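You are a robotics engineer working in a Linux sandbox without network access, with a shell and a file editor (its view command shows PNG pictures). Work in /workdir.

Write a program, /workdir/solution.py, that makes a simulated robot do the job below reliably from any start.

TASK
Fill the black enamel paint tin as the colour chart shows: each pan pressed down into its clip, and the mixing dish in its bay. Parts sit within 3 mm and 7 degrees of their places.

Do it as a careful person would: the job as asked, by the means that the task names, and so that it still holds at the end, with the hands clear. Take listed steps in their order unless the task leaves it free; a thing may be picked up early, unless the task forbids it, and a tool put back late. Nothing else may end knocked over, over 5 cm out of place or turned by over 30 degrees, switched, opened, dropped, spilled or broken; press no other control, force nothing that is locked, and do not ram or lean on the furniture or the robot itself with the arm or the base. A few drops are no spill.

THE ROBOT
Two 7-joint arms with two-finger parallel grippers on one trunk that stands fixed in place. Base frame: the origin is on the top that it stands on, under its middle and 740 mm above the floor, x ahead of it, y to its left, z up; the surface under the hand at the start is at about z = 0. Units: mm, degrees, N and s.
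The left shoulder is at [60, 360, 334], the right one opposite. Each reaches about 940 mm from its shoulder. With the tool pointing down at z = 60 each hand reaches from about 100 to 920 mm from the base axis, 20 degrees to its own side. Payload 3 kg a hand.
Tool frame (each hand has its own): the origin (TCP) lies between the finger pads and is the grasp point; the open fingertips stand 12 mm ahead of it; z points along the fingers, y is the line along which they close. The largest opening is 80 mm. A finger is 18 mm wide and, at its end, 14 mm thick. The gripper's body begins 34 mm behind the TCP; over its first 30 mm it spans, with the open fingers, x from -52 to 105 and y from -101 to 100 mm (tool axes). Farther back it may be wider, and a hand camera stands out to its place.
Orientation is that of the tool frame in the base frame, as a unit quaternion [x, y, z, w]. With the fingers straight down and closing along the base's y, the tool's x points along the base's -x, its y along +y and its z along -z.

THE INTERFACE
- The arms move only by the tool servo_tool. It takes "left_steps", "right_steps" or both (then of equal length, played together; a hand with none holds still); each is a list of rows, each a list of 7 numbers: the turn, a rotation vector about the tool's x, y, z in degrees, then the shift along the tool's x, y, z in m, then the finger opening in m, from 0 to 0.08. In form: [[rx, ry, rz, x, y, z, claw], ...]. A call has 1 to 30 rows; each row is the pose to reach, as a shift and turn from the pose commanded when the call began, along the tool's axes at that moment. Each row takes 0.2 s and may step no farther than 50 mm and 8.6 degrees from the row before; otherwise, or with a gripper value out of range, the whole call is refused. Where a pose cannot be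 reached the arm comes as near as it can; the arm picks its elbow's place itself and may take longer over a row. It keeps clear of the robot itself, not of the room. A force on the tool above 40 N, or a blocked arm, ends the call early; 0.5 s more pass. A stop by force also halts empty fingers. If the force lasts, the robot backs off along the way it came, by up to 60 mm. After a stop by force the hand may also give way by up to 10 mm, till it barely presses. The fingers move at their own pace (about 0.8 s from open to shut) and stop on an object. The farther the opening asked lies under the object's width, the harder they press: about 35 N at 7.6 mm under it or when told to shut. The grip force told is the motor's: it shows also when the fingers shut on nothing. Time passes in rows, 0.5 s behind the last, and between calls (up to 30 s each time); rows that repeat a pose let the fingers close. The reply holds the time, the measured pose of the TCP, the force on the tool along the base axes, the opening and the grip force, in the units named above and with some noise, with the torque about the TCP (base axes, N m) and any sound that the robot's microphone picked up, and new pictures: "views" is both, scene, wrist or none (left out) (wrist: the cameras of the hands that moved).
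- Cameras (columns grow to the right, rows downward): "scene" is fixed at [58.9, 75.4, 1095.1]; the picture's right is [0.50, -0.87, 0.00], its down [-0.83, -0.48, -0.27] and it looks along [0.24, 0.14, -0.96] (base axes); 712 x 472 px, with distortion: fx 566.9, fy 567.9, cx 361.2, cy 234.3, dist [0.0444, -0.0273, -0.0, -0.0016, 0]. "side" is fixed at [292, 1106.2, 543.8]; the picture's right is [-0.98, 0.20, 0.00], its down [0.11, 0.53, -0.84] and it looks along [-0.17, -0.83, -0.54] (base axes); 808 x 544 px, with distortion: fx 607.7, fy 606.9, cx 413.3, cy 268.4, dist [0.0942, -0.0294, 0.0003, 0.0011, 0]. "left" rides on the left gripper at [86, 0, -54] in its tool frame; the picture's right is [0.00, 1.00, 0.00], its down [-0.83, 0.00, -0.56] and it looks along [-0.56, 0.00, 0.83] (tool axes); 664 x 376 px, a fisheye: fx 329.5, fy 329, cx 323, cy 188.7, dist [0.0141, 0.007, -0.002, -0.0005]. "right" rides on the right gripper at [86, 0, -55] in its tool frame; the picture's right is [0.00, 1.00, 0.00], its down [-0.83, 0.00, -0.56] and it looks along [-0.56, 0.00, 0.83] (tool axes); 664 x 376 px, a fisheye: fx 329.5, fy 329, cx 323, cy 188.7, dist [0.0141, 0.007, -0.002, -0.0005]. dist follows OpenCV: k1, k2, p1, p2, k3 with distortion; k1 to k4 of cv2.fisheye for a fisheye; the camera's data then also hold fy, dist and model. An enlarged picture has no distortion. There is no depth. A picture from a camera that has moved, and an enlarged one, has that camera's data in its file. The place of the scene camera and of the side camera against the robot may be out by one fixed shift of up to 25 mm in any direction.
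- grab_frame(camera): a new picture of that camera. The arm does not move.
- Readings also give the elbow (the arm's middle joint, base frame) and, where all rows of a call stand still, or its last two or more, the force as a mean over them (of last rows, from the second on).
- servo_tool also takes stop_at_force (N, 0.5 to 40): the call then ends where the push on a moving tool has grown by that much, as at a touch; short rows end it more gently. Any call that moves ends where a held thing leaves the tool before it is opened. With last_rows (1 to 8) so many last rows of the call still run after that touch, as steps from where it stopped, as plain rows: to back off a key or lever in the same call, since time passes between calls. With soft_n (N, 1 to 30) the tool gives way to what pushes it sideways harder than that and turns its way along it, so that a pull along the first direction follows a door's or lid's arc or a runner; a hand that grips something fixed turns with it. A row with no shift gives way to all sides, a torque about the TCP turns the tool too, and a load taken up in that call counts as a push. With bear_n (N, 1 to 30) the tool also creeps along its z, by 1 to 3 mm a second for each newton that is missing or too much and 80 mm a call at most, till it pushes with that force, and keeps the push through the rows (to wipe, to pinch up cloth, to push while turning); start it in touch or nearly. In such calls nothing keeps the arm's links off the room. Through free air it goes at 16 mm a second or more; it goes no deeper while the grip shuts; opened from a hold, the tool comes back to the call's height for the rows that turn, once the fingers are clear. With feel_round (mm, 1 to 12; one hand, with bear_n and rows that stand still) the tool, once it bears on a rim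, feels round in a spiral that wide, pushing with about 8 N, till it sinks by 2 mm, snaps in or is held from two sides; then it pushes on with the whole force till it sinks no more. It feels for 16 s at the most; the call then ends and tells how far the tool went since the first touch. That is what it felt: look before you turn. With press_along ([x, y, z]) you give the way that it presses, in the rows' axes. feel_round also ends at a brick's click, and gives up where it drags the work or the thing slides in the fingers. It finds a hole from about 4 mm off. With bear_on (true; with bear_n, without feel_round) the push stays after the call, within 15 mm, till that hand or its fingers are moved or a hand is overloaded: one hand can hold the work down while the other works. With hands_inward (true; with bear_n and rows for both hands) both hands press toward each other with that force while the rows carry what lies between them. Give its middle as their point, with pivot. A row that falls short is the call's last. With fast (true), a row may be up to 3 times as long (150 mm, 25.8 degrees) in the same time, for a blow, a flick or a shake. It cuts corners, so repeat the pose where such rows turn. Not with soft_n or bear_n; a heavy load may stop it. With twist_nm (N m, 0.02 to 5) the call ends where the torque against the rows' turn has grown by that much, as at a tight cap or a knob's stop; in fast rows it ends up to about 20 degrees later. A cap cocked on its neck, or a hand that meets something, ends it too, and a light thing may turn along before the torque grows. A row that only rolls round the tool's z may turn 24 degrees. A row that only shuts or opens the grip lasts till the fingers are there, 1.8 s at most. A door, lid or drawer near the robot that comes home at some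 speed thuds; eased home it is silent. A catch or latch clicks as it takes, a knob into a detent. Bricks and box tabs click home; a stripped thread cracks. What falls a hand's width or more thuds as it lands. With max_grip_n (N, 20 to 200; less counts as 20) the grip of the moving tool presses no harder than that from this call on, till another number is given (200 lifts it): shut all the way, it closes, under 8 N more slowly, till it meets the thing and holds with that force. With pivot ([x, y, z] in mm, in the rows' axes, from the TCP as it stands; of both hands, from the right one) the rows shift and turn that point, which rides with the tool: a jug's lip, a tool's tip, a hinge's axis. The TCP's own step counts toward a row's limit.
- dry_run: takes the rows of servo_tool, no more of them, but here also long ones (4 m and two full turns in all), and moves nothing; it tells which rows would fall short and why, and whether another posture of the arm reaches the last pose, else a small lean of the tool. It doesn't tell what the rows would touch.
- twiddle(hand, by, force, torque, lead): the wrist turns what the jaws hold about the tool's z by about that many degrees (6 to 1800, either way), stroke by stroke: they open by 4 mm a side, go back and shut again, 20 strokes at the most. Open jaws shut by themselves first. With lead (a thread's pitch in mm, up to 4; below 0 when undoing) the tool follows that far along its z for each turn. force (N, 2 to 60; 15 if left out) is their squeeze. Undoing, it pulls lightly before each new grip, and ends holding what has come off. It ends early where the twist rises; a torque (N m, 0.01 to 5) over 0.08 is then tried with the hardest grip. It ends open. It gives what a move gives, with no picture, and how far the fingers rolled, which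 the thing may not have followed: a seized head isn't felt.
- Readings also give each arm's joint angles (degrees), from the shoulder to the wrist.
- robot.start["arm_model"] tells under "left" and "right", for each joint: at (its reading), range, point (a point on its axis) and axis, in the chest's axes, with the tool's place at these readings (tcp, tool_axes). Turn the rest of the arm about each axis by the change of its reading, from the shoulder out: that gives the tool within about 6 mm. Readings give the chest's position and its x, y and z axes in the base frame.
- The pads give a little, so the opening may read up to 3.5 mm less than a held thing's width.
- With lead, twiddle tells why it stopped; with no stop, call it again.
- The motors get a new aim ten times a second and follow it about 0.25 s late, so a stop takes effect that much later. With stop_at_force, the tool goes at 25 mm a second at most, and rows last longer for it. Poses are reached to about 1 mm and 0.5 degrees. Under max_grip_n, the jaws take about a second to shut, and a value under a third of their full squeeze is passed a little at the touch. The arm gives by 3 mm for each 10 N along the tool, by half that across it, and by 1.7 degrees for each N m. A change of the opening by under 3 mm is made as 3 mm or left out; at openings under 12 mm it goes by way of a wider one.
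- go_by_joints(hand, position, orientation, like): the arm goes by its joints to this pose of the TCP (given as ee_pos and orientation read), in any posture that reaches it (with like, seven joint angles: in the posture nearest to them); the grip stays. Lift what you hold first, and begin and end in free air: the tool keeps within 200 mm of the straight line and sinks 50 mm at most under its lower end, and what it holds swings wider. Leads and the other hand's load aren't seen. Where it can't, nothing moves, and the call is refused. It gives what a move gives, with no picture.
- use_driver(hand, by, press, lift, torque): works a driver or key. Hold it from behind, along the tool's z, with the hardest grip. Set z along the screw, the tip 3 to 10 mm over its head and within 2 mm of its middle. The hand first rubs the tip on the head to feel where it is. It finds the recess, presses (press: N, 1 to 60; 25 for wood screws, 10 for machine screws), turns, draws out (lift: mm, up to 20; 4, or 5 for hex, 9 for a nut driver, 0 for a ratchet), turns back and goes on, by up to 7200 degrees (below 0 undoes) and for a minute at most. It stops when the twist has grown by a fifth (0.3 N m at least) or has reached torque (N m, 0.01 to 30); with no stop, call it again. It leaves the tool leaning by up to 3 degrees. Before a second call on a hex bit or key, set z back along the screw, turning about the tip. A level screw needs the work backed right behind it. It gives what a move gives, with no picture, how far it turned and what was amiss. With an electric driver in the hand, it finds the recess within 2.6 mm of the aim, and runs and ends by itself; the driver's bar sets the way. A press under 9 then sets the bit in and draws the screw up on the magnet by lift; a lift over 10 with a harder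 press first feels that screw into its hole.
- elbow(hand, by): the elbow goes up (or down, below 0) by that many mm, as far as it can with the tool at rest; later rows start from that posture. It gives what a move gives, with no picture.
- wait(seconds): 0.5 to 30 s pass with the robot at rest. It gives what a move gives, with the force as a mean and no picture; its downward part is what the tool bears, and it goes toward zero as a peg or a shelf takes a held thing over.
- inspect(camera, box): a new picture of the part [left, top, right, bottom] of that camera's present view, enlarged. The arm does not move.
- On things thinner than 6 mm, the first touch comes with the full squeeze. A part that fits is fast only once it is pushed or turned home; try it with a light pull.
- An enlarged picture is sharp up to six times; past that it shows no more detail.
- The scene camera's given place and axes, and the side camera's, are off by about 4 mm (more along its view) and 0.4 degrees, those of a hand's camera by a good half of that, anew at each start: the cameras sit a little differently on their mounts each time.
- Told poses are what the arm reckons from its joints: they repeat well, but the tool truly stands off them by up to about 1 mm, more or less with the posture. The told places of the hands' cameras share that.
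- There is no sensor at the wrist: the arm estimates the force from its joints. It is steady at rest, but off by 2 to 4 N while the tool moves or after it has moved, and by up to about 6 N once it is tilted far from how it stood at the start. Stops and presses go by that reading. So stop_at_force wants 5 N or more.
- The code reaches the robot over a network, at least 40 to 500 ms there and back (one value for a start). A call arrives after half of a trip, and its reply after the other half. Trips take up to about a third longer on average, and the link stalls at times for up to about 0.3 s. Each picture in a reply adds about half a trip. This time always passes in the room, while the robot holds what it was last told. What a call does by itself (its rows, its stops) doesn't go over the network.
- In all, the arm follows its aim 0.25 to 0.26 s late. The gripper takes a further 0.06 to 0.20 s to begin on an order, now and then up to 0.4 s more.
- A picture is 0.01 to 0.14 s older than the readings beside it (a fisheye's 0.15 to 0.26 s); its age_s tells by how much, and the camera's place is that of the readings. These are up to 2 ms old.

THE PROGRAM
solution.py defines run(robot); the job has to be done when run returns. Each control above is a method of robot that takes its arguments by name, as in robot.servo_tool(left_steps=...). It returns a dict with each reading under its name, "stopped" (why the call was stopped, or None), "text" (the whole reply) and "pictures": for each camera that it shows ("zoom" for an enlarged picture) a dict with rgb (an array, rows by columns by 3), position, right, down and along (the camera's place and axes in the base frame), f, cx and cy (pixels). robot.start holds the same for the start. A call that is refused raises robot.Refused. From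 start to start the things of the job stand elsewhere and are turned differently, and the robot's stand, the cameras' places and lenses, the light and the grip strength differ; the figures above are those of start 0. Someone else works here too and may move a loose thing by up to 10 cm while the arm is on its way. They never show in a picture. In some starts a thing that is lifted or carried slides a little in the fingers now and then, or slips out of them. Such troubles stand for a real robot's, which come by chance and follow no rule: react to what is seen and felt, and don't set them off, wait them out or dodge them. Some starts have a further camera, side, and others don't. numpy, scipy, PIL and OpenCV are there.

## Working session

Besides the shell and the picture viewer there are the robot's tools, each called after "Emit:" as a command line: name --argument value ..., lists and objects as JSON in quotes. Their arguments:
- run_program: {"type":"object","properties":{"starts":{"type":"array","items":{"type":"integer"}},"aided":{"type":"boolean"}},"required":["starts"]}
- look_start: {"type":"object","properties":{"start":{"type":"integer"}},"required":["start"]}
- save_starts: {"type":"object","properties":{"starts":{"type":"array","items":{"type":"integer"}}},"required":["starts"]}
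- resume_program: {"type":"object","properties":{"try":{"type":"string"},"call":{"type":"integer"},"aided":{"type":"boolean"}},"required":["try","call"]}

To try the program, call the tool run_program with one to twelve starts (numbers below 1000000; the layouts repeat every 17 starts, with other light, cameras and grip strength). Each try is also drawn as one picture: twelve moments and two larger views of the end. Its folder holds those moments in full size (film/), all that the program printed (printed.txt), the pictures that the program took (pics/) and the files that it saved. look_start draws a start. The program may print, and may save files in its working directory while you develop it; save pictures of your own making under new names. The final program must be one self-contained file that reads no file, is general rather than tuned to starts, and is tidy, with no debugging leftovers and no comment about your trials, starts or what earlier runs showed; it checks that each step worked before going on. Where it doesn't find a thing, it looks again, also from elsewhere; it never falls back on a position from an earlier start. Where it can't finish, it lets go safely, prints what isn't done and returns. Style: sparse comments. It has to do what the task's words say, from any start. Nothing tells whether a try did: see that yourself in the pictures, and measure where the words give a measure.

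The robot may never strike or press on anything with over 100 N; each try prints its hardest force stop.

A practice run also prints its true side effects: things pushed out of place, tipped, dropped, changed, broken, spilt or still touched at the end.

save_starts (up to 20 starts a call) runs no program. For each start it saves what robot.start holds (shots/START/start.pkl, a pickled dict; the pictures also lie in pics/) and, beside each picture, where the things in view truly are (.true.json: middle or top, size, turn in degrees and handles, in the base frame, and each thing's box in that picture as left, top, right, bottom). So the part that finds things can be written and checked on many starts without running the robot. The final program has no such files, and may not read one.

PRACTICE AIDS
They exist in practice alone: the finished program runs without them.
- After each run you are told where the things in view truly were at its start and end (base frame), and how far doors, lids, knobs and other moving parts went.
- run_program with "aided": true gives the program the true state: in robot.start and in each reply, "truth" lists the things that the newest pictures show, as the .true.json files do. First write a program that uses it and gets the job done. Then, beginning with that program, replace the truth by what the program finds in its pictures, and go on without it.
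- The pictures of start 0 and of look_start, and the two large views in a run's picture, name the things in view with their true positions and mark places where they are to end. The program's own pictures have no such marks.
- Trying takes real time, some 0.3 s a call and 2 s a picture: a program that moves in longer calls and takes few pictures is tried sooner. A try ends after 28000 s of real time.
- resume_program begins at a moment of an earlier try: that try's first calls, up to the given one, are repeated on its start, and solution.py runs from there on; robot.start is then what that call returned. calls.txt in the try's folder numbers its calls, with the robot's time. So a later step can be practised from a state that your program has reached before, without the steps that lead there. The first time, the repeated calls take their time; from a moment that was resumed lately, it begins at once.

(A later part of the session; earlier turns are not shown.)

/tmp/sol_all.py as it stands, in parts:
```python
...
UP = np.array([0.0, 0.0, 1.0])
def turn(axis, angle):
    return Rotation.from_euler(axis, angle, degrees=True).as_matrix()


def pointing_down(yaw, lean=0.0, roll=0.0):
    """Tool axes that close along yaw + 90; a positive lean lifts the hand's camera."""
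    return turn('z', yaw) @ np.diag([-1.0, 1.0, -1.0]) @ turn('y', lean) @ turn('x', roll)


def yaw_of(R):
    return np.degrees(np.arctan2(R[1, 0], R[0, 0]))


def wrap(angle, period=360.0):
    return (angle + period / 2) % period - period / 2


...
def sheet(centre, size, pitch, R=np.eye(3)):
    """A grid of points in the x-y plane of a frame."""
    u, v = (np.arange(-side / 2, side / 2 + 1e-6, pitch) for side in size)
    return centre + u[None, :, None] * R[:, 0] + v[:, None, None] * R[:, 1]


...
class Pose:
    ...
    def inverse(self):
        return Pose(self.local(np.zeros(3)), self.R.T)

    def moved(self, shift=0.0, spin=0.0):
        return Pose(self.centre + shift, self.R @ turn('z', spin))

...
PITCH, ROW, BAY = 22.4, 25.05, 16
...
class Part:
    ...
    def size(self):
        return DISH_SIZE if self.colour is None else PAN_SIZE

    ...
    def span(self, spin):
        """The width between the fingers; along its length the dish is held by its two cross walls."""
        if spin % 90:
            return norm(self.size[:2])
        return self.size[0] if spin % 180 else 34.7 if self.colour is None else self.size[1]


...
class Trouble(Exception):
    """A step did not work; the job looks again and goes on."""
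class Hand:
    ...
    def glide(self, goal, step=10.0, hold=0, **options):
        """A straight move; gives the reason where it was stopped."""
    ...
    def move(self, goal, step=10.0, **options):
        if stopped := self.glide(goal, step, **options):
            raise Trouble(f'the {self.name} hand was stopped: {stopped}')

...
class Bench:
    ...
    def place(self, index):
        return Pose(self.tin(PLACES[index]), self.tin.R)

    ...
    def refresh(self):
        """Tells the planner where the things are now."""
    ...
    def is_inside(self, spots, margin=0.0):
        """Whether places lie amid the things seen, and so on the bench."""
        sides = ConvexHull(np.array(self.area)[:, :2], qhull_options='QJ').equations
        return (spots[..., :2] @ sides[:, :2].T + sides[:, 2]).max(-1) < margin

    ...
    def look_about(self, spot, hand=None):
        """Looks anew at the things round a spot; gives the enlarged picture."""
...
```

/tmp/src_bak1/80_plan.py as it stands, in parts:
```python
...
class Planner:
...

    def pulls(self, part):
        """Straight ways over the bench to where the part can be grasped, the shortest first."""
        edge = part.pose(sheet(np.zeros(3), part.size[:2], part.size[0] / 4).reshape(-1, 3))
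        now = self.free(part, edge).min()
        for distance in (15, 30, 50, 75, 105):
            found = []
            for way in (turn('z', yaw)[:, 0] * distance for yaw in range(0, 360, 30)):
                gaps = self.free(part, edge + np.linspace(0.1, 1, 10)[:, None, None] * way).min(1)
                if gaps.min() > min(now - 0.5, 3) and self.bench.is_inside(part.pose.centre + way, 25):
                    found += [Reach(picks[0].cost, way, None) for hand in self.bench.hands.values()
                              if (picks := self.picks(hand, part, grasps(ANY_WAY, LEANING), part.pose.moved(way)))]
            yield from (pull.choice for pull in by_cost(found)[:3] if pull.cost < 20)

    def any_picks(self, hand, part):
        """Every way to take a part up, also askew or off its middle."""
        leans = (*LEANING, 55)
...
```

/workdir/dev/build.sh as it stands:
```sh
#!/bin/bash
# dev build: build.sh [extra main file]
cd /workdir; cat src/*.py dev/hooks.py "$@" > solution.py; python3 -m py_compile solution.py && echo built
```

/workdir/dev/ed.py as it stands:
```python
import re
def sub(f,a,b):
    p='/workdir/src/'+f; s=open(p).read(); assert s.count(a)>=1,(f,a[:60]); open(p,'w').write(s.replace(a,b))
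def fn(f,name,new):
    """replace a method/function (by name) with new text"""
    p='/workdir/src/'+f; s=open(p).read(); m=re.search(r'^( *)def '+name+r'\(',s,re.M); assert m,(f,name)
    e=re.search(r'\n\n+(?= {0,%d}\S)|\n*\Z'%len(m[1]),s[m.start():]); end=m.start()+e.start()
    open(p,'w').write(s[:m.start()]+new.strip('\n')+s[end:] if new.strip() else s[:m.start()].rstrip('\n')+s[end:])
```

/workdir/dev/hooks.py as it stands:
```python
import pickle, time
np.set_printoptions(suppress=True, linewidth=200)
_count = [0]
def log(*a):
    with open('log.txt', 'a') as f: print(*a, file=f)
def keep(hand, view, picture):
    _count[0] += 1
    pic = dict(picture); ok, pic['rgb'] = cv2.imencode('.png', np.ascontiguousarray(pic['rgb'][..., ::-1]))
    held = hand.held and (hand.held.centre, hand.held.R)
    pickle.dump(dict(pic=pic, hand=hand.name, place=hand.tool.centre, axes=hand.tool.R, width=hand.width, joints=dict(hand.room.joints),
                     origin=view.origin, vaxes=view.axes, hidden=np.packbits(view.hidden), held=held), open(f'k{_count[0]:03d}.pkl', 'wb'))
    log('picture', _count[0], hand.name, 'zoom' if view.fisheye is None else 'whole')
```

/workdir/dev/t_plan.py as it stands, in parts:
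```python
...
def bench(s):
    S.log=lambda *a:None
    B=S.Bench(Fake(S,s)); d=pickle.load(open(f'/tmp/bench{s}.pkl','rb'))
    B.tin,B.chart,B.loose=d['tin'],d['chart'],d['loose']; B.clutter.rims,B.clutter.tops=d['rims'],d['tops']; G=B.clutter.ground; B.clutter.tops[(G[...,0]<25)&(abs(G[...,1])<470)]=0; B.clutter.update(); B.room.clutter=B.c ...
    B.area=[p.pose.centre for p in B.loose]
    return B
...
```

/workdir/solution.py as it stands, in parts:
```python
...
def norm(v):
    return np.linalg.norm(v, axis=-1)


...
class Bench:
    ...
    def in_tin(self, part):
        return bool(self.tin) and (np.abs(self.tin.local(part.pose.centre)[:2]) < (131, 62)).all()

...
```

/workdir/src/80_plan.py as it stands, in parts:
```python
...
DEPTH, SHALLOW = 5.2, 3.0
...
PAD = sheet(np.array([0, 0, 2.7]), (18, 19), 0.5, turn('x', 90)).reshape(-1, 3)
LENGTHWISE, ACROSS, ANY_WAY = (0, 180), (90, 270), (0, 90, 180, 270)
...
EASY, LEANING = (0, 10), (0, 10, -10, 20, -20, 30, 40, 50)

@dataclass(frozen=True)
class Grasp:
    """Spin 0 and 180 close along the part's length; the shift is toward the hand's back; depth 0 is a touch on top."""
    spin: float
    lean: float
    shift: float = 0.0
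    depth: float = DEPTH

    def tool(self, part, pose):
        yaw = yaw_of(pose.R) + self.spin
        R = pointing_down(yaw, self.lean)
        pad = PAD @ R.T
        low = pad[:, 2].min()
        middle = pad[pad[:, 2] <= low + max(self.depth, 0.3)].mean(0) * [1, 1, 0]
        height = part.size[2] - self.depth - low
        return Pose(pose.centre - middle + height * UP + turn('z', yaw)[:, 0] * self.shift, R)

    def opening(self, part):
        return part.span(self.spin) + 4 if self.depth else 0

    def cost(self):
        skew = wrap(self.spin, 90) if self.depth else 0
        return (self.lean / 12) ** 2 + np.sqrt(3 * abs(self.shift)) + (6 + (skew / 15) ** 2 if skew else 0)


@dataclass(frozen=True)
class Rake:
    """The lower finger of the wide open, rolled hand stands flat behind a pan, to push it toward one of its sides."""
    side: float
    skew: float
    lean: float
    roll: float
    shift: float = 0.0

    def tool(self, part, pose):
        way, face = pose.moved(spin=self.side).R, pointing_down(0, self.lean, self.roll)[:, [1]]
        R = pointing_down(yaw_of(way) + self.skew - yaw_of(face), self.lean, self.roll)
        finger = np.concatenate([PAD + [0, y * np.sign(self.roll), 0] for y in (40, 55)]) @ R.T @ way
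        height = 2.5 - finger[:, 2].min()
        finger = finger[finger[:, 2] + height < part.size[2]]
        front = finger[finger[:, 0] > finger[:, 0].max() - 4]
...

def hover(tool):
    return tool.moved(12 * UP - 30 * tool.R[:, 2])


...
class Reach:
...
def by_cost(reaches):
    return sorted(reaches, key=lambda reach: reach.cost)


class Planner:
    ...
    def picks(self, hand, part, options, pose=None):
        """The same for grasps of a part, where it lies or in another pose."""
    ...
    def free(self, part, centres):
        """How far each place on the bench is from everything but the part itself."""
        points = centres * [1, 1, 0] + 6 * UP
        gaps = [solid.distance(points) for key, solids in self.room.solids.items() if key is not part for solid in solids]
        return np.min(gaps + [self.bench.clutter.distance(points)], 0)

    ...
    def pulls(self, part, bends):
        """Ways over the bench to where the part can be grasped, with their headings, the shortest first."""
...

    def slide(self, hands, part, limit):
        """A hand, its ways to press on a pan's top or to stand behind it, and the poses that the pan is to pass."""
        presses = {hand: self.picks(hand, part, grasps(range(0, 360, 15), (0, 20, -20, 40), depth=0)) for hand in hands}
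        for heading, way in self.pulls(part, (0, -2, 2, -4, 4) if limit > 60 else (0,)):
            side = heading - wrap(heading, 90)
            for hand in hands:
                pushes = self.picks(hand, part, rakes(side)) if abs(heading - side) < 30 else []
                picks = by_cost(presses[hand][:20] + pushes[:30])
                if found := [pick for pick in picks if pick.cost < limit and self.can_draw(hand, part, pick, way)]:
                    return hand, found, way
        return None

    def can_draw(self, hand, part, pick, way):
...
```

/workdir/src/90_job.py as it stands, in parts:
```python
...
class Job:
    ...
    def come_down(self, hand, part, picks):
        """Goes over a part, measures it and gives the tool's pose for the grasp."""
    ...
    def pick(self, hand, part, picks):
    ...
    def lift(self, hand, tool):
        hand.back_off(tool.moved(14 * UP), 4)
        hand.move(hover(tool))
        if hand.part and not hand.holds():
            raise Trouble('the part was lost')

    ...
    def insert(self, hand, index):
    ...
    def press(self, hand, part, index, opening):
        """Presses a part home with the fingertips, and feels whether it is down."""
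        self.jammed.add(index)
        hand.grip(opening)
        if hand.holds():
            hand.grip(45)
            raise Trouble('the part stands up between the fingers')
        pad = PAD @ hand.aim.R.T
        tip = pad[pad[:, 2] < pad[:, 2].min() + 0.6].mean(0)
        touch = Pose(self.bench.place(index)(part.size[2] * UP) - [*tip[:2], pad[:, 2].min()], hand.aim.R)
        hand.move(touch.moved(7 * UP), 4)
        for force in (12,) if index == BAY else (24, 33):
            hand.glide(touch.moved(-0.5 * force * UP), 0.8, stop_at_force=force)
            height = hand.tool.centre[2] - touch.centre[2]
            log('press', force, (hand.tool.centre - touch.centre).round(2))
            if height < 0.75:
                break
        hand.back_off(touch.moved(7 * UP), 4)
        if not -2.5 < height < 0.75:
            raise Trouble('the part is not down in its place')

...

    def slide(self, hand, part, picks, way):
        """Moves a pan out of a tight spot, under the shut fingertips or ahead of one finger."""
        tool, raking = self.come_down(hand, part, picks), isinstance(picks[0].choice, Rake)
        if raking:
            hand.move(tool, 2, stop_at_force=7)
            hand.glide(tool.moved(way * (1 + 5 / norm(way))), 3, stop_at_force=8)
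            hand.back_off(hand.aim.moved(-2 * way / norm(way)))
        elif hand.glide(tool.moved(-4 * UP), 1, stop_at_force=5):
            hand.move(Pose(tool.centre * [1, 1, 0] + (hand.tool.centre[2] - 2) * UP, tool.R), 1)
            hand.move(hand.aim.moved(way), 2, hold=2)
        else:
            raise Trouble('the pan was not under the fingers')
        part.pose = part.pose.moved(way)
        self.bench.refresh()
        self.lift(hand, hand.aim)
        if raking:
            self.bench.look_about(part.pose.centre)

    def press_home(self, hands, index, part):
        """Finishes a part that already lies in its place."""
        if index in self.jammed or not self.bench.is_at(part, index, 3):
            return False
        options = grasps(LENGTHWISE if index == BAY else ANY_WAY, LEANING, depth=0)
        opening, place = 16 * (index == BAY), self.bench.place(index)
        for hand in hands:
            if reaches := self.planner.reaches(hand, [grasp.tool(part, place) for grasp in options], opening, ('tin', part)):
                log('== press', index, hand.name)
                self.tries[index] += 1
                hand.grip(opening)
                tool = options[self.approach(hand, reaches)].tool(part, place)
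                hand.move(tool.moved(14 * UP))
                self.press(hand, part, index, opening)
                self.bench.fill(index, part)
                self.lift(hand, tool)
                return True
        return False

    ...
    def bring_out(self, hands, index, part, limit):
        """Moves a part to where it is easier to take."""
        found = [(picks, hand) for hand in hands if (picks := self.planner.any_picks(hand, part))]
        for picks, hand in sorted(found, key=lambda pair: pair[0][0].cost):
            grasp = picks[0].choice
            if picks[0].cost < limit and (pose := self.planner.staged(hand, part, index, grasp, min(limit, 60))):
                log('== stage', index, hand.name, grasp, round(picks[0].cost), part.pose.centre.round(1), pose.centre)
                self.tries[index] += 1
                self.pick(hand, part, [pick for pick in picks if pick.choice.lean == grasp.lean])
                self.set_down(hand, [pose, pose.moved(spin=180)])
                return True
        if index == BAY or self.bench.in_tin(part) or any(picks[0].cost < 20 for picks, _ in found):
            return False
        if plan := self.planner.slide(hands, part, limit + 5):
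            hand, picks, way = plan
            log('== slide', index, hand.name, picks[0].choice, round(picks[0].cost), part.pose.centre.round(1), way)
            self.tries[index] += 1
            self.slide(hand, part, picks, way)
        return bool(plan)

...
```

```bash
cd /workdir && python3 - <<'E'
import sys; sys.path.insert(0,'dev')
from ed import *
s=open('src/80_plan.py').read()
a=s.index('@dataclass(frozen=True)\nclass Grasp'); b=s.index('def hover(')
s=s[:a]+'''@dataclass(frozen=True)
class Grasp:
    """Spin 0 and 180 close along the part's length; the shift is toward the hand's back."""
    spin: float
    lean: float
    shift: float = 0.0
    depth: float = DEPTH

    def tool(self, part, pose):
        yaw = yaw_of(pose.R) + self.spin
        R = pointing_down(yaw, self.lean)
        top = pose.centre + part.size[2] * UP + turn('z', yaw)[:, 0] * self.shift
        return Pose(top - self.depth * UP - tip(PAD @ R.T, self.depth), R)

    def opening(self, part):
        return part.span(self.spin) + 4

    def cost(self):
        skew = wrap(self.spin, 90)
        return (self.lean / 12) ** 2 + np.sqrt(3 * abs(self.shift)) + (6 + (skew / 15) ** 2 if skew else 0)


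@dataclass(frozen=True)
class Touch:
    """The shut fingertips on a part's top, or the lower finger alone of the rolled and wide open hand."""
    spin: float
    lean: float
    roll: float = 0.0
    shift: float = 0.0

    def tool(self, part, pose):
        yaw = yaw_of(pose.R) + self.spin
        R = pointing_down(yaw, self.lean, self.roll)
        top = pose.centre + part.size[2] * UP + turn('z', yaw)[:, 0] * self.shift
        return Pose(top - tip((PAD + [0, 55 * np.sign(self.roll), 0]) @ R.T, 0.3), R)

    def opening(self, part):
        return 80 if self.roll else 0

    def cost(self):
        return (self.lean / 12) ** 2 + 6 * bool(self.roll)


def tip(points, depth):
    """The middle of the lowest points, at the height of the very lowest."""
    low = points[:, 2].min()
    return np.r_[points[points[:, 2] <= low + depth, :2].mean(0), low]


def grasps(spins, leans, shifts=(0,), depth=DEPTH):
    return [Grasp(*option, depth) for option in product(spins, leans, shifts)]


def touches(spins, leans, rolls=(0,)):
    return [Touch(*option) for option in product(spins, leans, rolls)]


def arc(pose, heading, bend, count):
    """Poses 15 mm apart, from a pose on along a heading in its own frame."""
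    poses = [pose]
    for _ in range(count):
        poses.append(poses[-1].moved(poses[-1].R @ turn('z', heading + bend / 2)[:, 0] * 15, bend))
    return poses


'''+s[b:]
open('src/80_plan.py','w').write(s)
fn('80_plan.py','pulls','''    def pulls(self, part):
        """Ways over the bench to where the part can be grasped, the shortest first."""
        edge = sheet(np.zeros(3), part.size[:2], part.size[0] / 4).reshape(-1, 3)
        least = min(self.free(part, part.pose(edge)).min() - 0.5, 3)
        for count in (1, 2, 3, 5, 7, 9):
            found = []
            for heading, bend in product(range(0, 360, 30), (0, -4, 4) if count > 3 else (0,)):
                way = arc(part.pose, heading, bend, count)
                swept = np.array([pose(edge) for pose in way])
                if self.free(part, swept).min() > least and self.bench.is_inside(way[-1].centre, 25):
                    costs = [picks[0].cost for hand in self.bench.hands.values()
                             if (picks := self.picks(hand, part, grasps(ANY_WAY, LEANING), way[-1]))]
                    found.append(Reach(min(costs, default=np.inf), way, None))
            yield from (pull.choice for pull in by_cost(found)[:4] if pull.cost < 20)
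''')
fn('80_plan.py','slide','''    def slide(self, hands, part, limit):
        """A hand, its ways to press on a pan's top, and the poses to draw the pan through."""
        options = touches(range(0, 360, 15), (0, 20, -20, 40)) + touches(range(0, 360, 10), (30, 40), (-12, 12))
        presses = {hand: [pick for pick in self.picks(hand, part, options) if pick.cost < limit][:30] for hand in hands}
        for way, hand in ((way, hand) for way in self.pulls(part) for hand in hands) if any(presses.values()) else ():
            if found := [pick for pick in presses[hand] if self.can_draw(hand, part, pick, way)]:
                return hand, found, way
        return None
''')
fn('90_job.py','slide','''    def slide(self, hand, part, picks, way):
        """Draws a pan out of a tight spot under a fingertip."""
        tool = self.come_down(hand, part, picks)
        if not hand.glide(tool.moved(-4 * UP), 1, stop_at_force=5):
            raise Trouble('the pan was not under the fingers')
        hand.move(Pose(tool.centre * [1, 1, 0] + (hand.tool.centre[2] - 2) * UP, tool.R), 1)
        pressing = way[0].inverse() @ hand.aim
        for pose in way[1:]:
            hand.move(pose @ pressing, 2)
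        part.pose = way[-1] @ way[0].inverse() @ part.pose
        self.bench.refresh()
        self.lift(hand, hand.aim)
        self.bench.look_about(part.pose.centre)
''')
sub('90_job.py','options = grasps(LENGTHWISE if index == BAY else ANY_WAY, LEANING, depth=0)','options = touches(LENGTHWISE if index == BAY else ANY_WAY, LEANING)')
sub('90_job.py','[grasp.tool(part, place) for grasp in options], opening','[touch.tool(part, place) for touch in options], opening')
sub('90_job.py','''        pad = PAD @ hand.aim.R.T
        tip = pad[pad[:, 2] < pad[:, 2].min() + 0.6].mean(0)
        touch = Pose(self.bench.place(index)(part.size[2] * UP) - [*tip[:2], pad[:, 2].min()], hand.aim.R)
''','''        touch = Pose(self.bench.place(index)(part.size[2] * UP) - tip(PAD @ hand.aim.R.T, 0.6), hand.aim.R)
''')
sub('90_job.py','part.pose.centre.round(1), way)','part.pose.centre.round(1), way[-1].centre.round())')
E
time python3 dev/t_plan.py "(12,2,11,14)"
```

```text
12 12 lemon[172. 356.]:None PULL ([185.0, 282.0], -20, 'right', 30, Touch(spin=310, lean=40, roll=-12, shift=0.0)); forest[ 33. 231.]:None STAGE r15/0,-20,-4
2 16 orange[ 76. 467.]:None STAGE l52/315,55,4 PULL ([168.0, 516.0], 28, 'left', 55, Touch(spin=300, lean=40, roll=-12, shift=0.0)); forest[79. 35.]:r58/0,40,-3 STAGE r15/270,40,0; ochre[112. 236.]:None STAGE l26/90,50,0 PULL ([124.0, 227.0], 0, 'right', 21, Touch(spin=160, lean=40, roll=12, shift=0.0)); white[ 256. -254.]:None STAGE l3/270,-10,0
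11 12 lemon[137. 433.]:None STAGE l46/255,55,4 PULL None; sky[ 295. -368.]:None STAGE r49/300,50,4 PULL ([305.0, -357.0], 0, 'right', 27, Touch(spin=290, lean=40, roll=-12, shift=0.0)); maroon[ 450. -108.]:None STAGE r4/270,0,0
14 13 lemon[163. 287.]:None STAGE r37/120,50,4 PULL ([178.0, 286.0], 0, 'right', 18, Touch(spin=180, lean=40, roll=12, shift=0.0)); grey[ 21. 696.]:None STAGE l14/90,-20,0
real	0m29.833s
user	0m53.106s
sys	0m0.963s
```

```bash
cd /workdir && python3 - <<'E'
import sys; sys.path.insert(0,'dev')
from ed import *
sub('90_job.py','''        if index == BAY or self.bench.in_tin(part) or any(picks[0].cost < 20 for picks, _ in found):
            return False
''','''        easiest = min((picks[0].cost for picks, _ in found), default=np.inf)
        if index == BAY or self.bench.in_tin(part) or easiest < (20 if self.tries[index] < 2 else 70):
            return False
''')
sub('90_job.py','''        self.bench.look_about(part.pose.centre)

    def press_home''','''        self.bench.look_about((way[0].centre + way[-1].centre) / 2)
        if any(norm(other.pose.centre - way[0].centre) < 6 for other in self.bench.loose):
            raise Trouble('the pan did not follow')

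    def press_home''')
E
dev/build.sh
python3 -m pyflakes solution.py 2>/dev/null | head
```

```text
built
```

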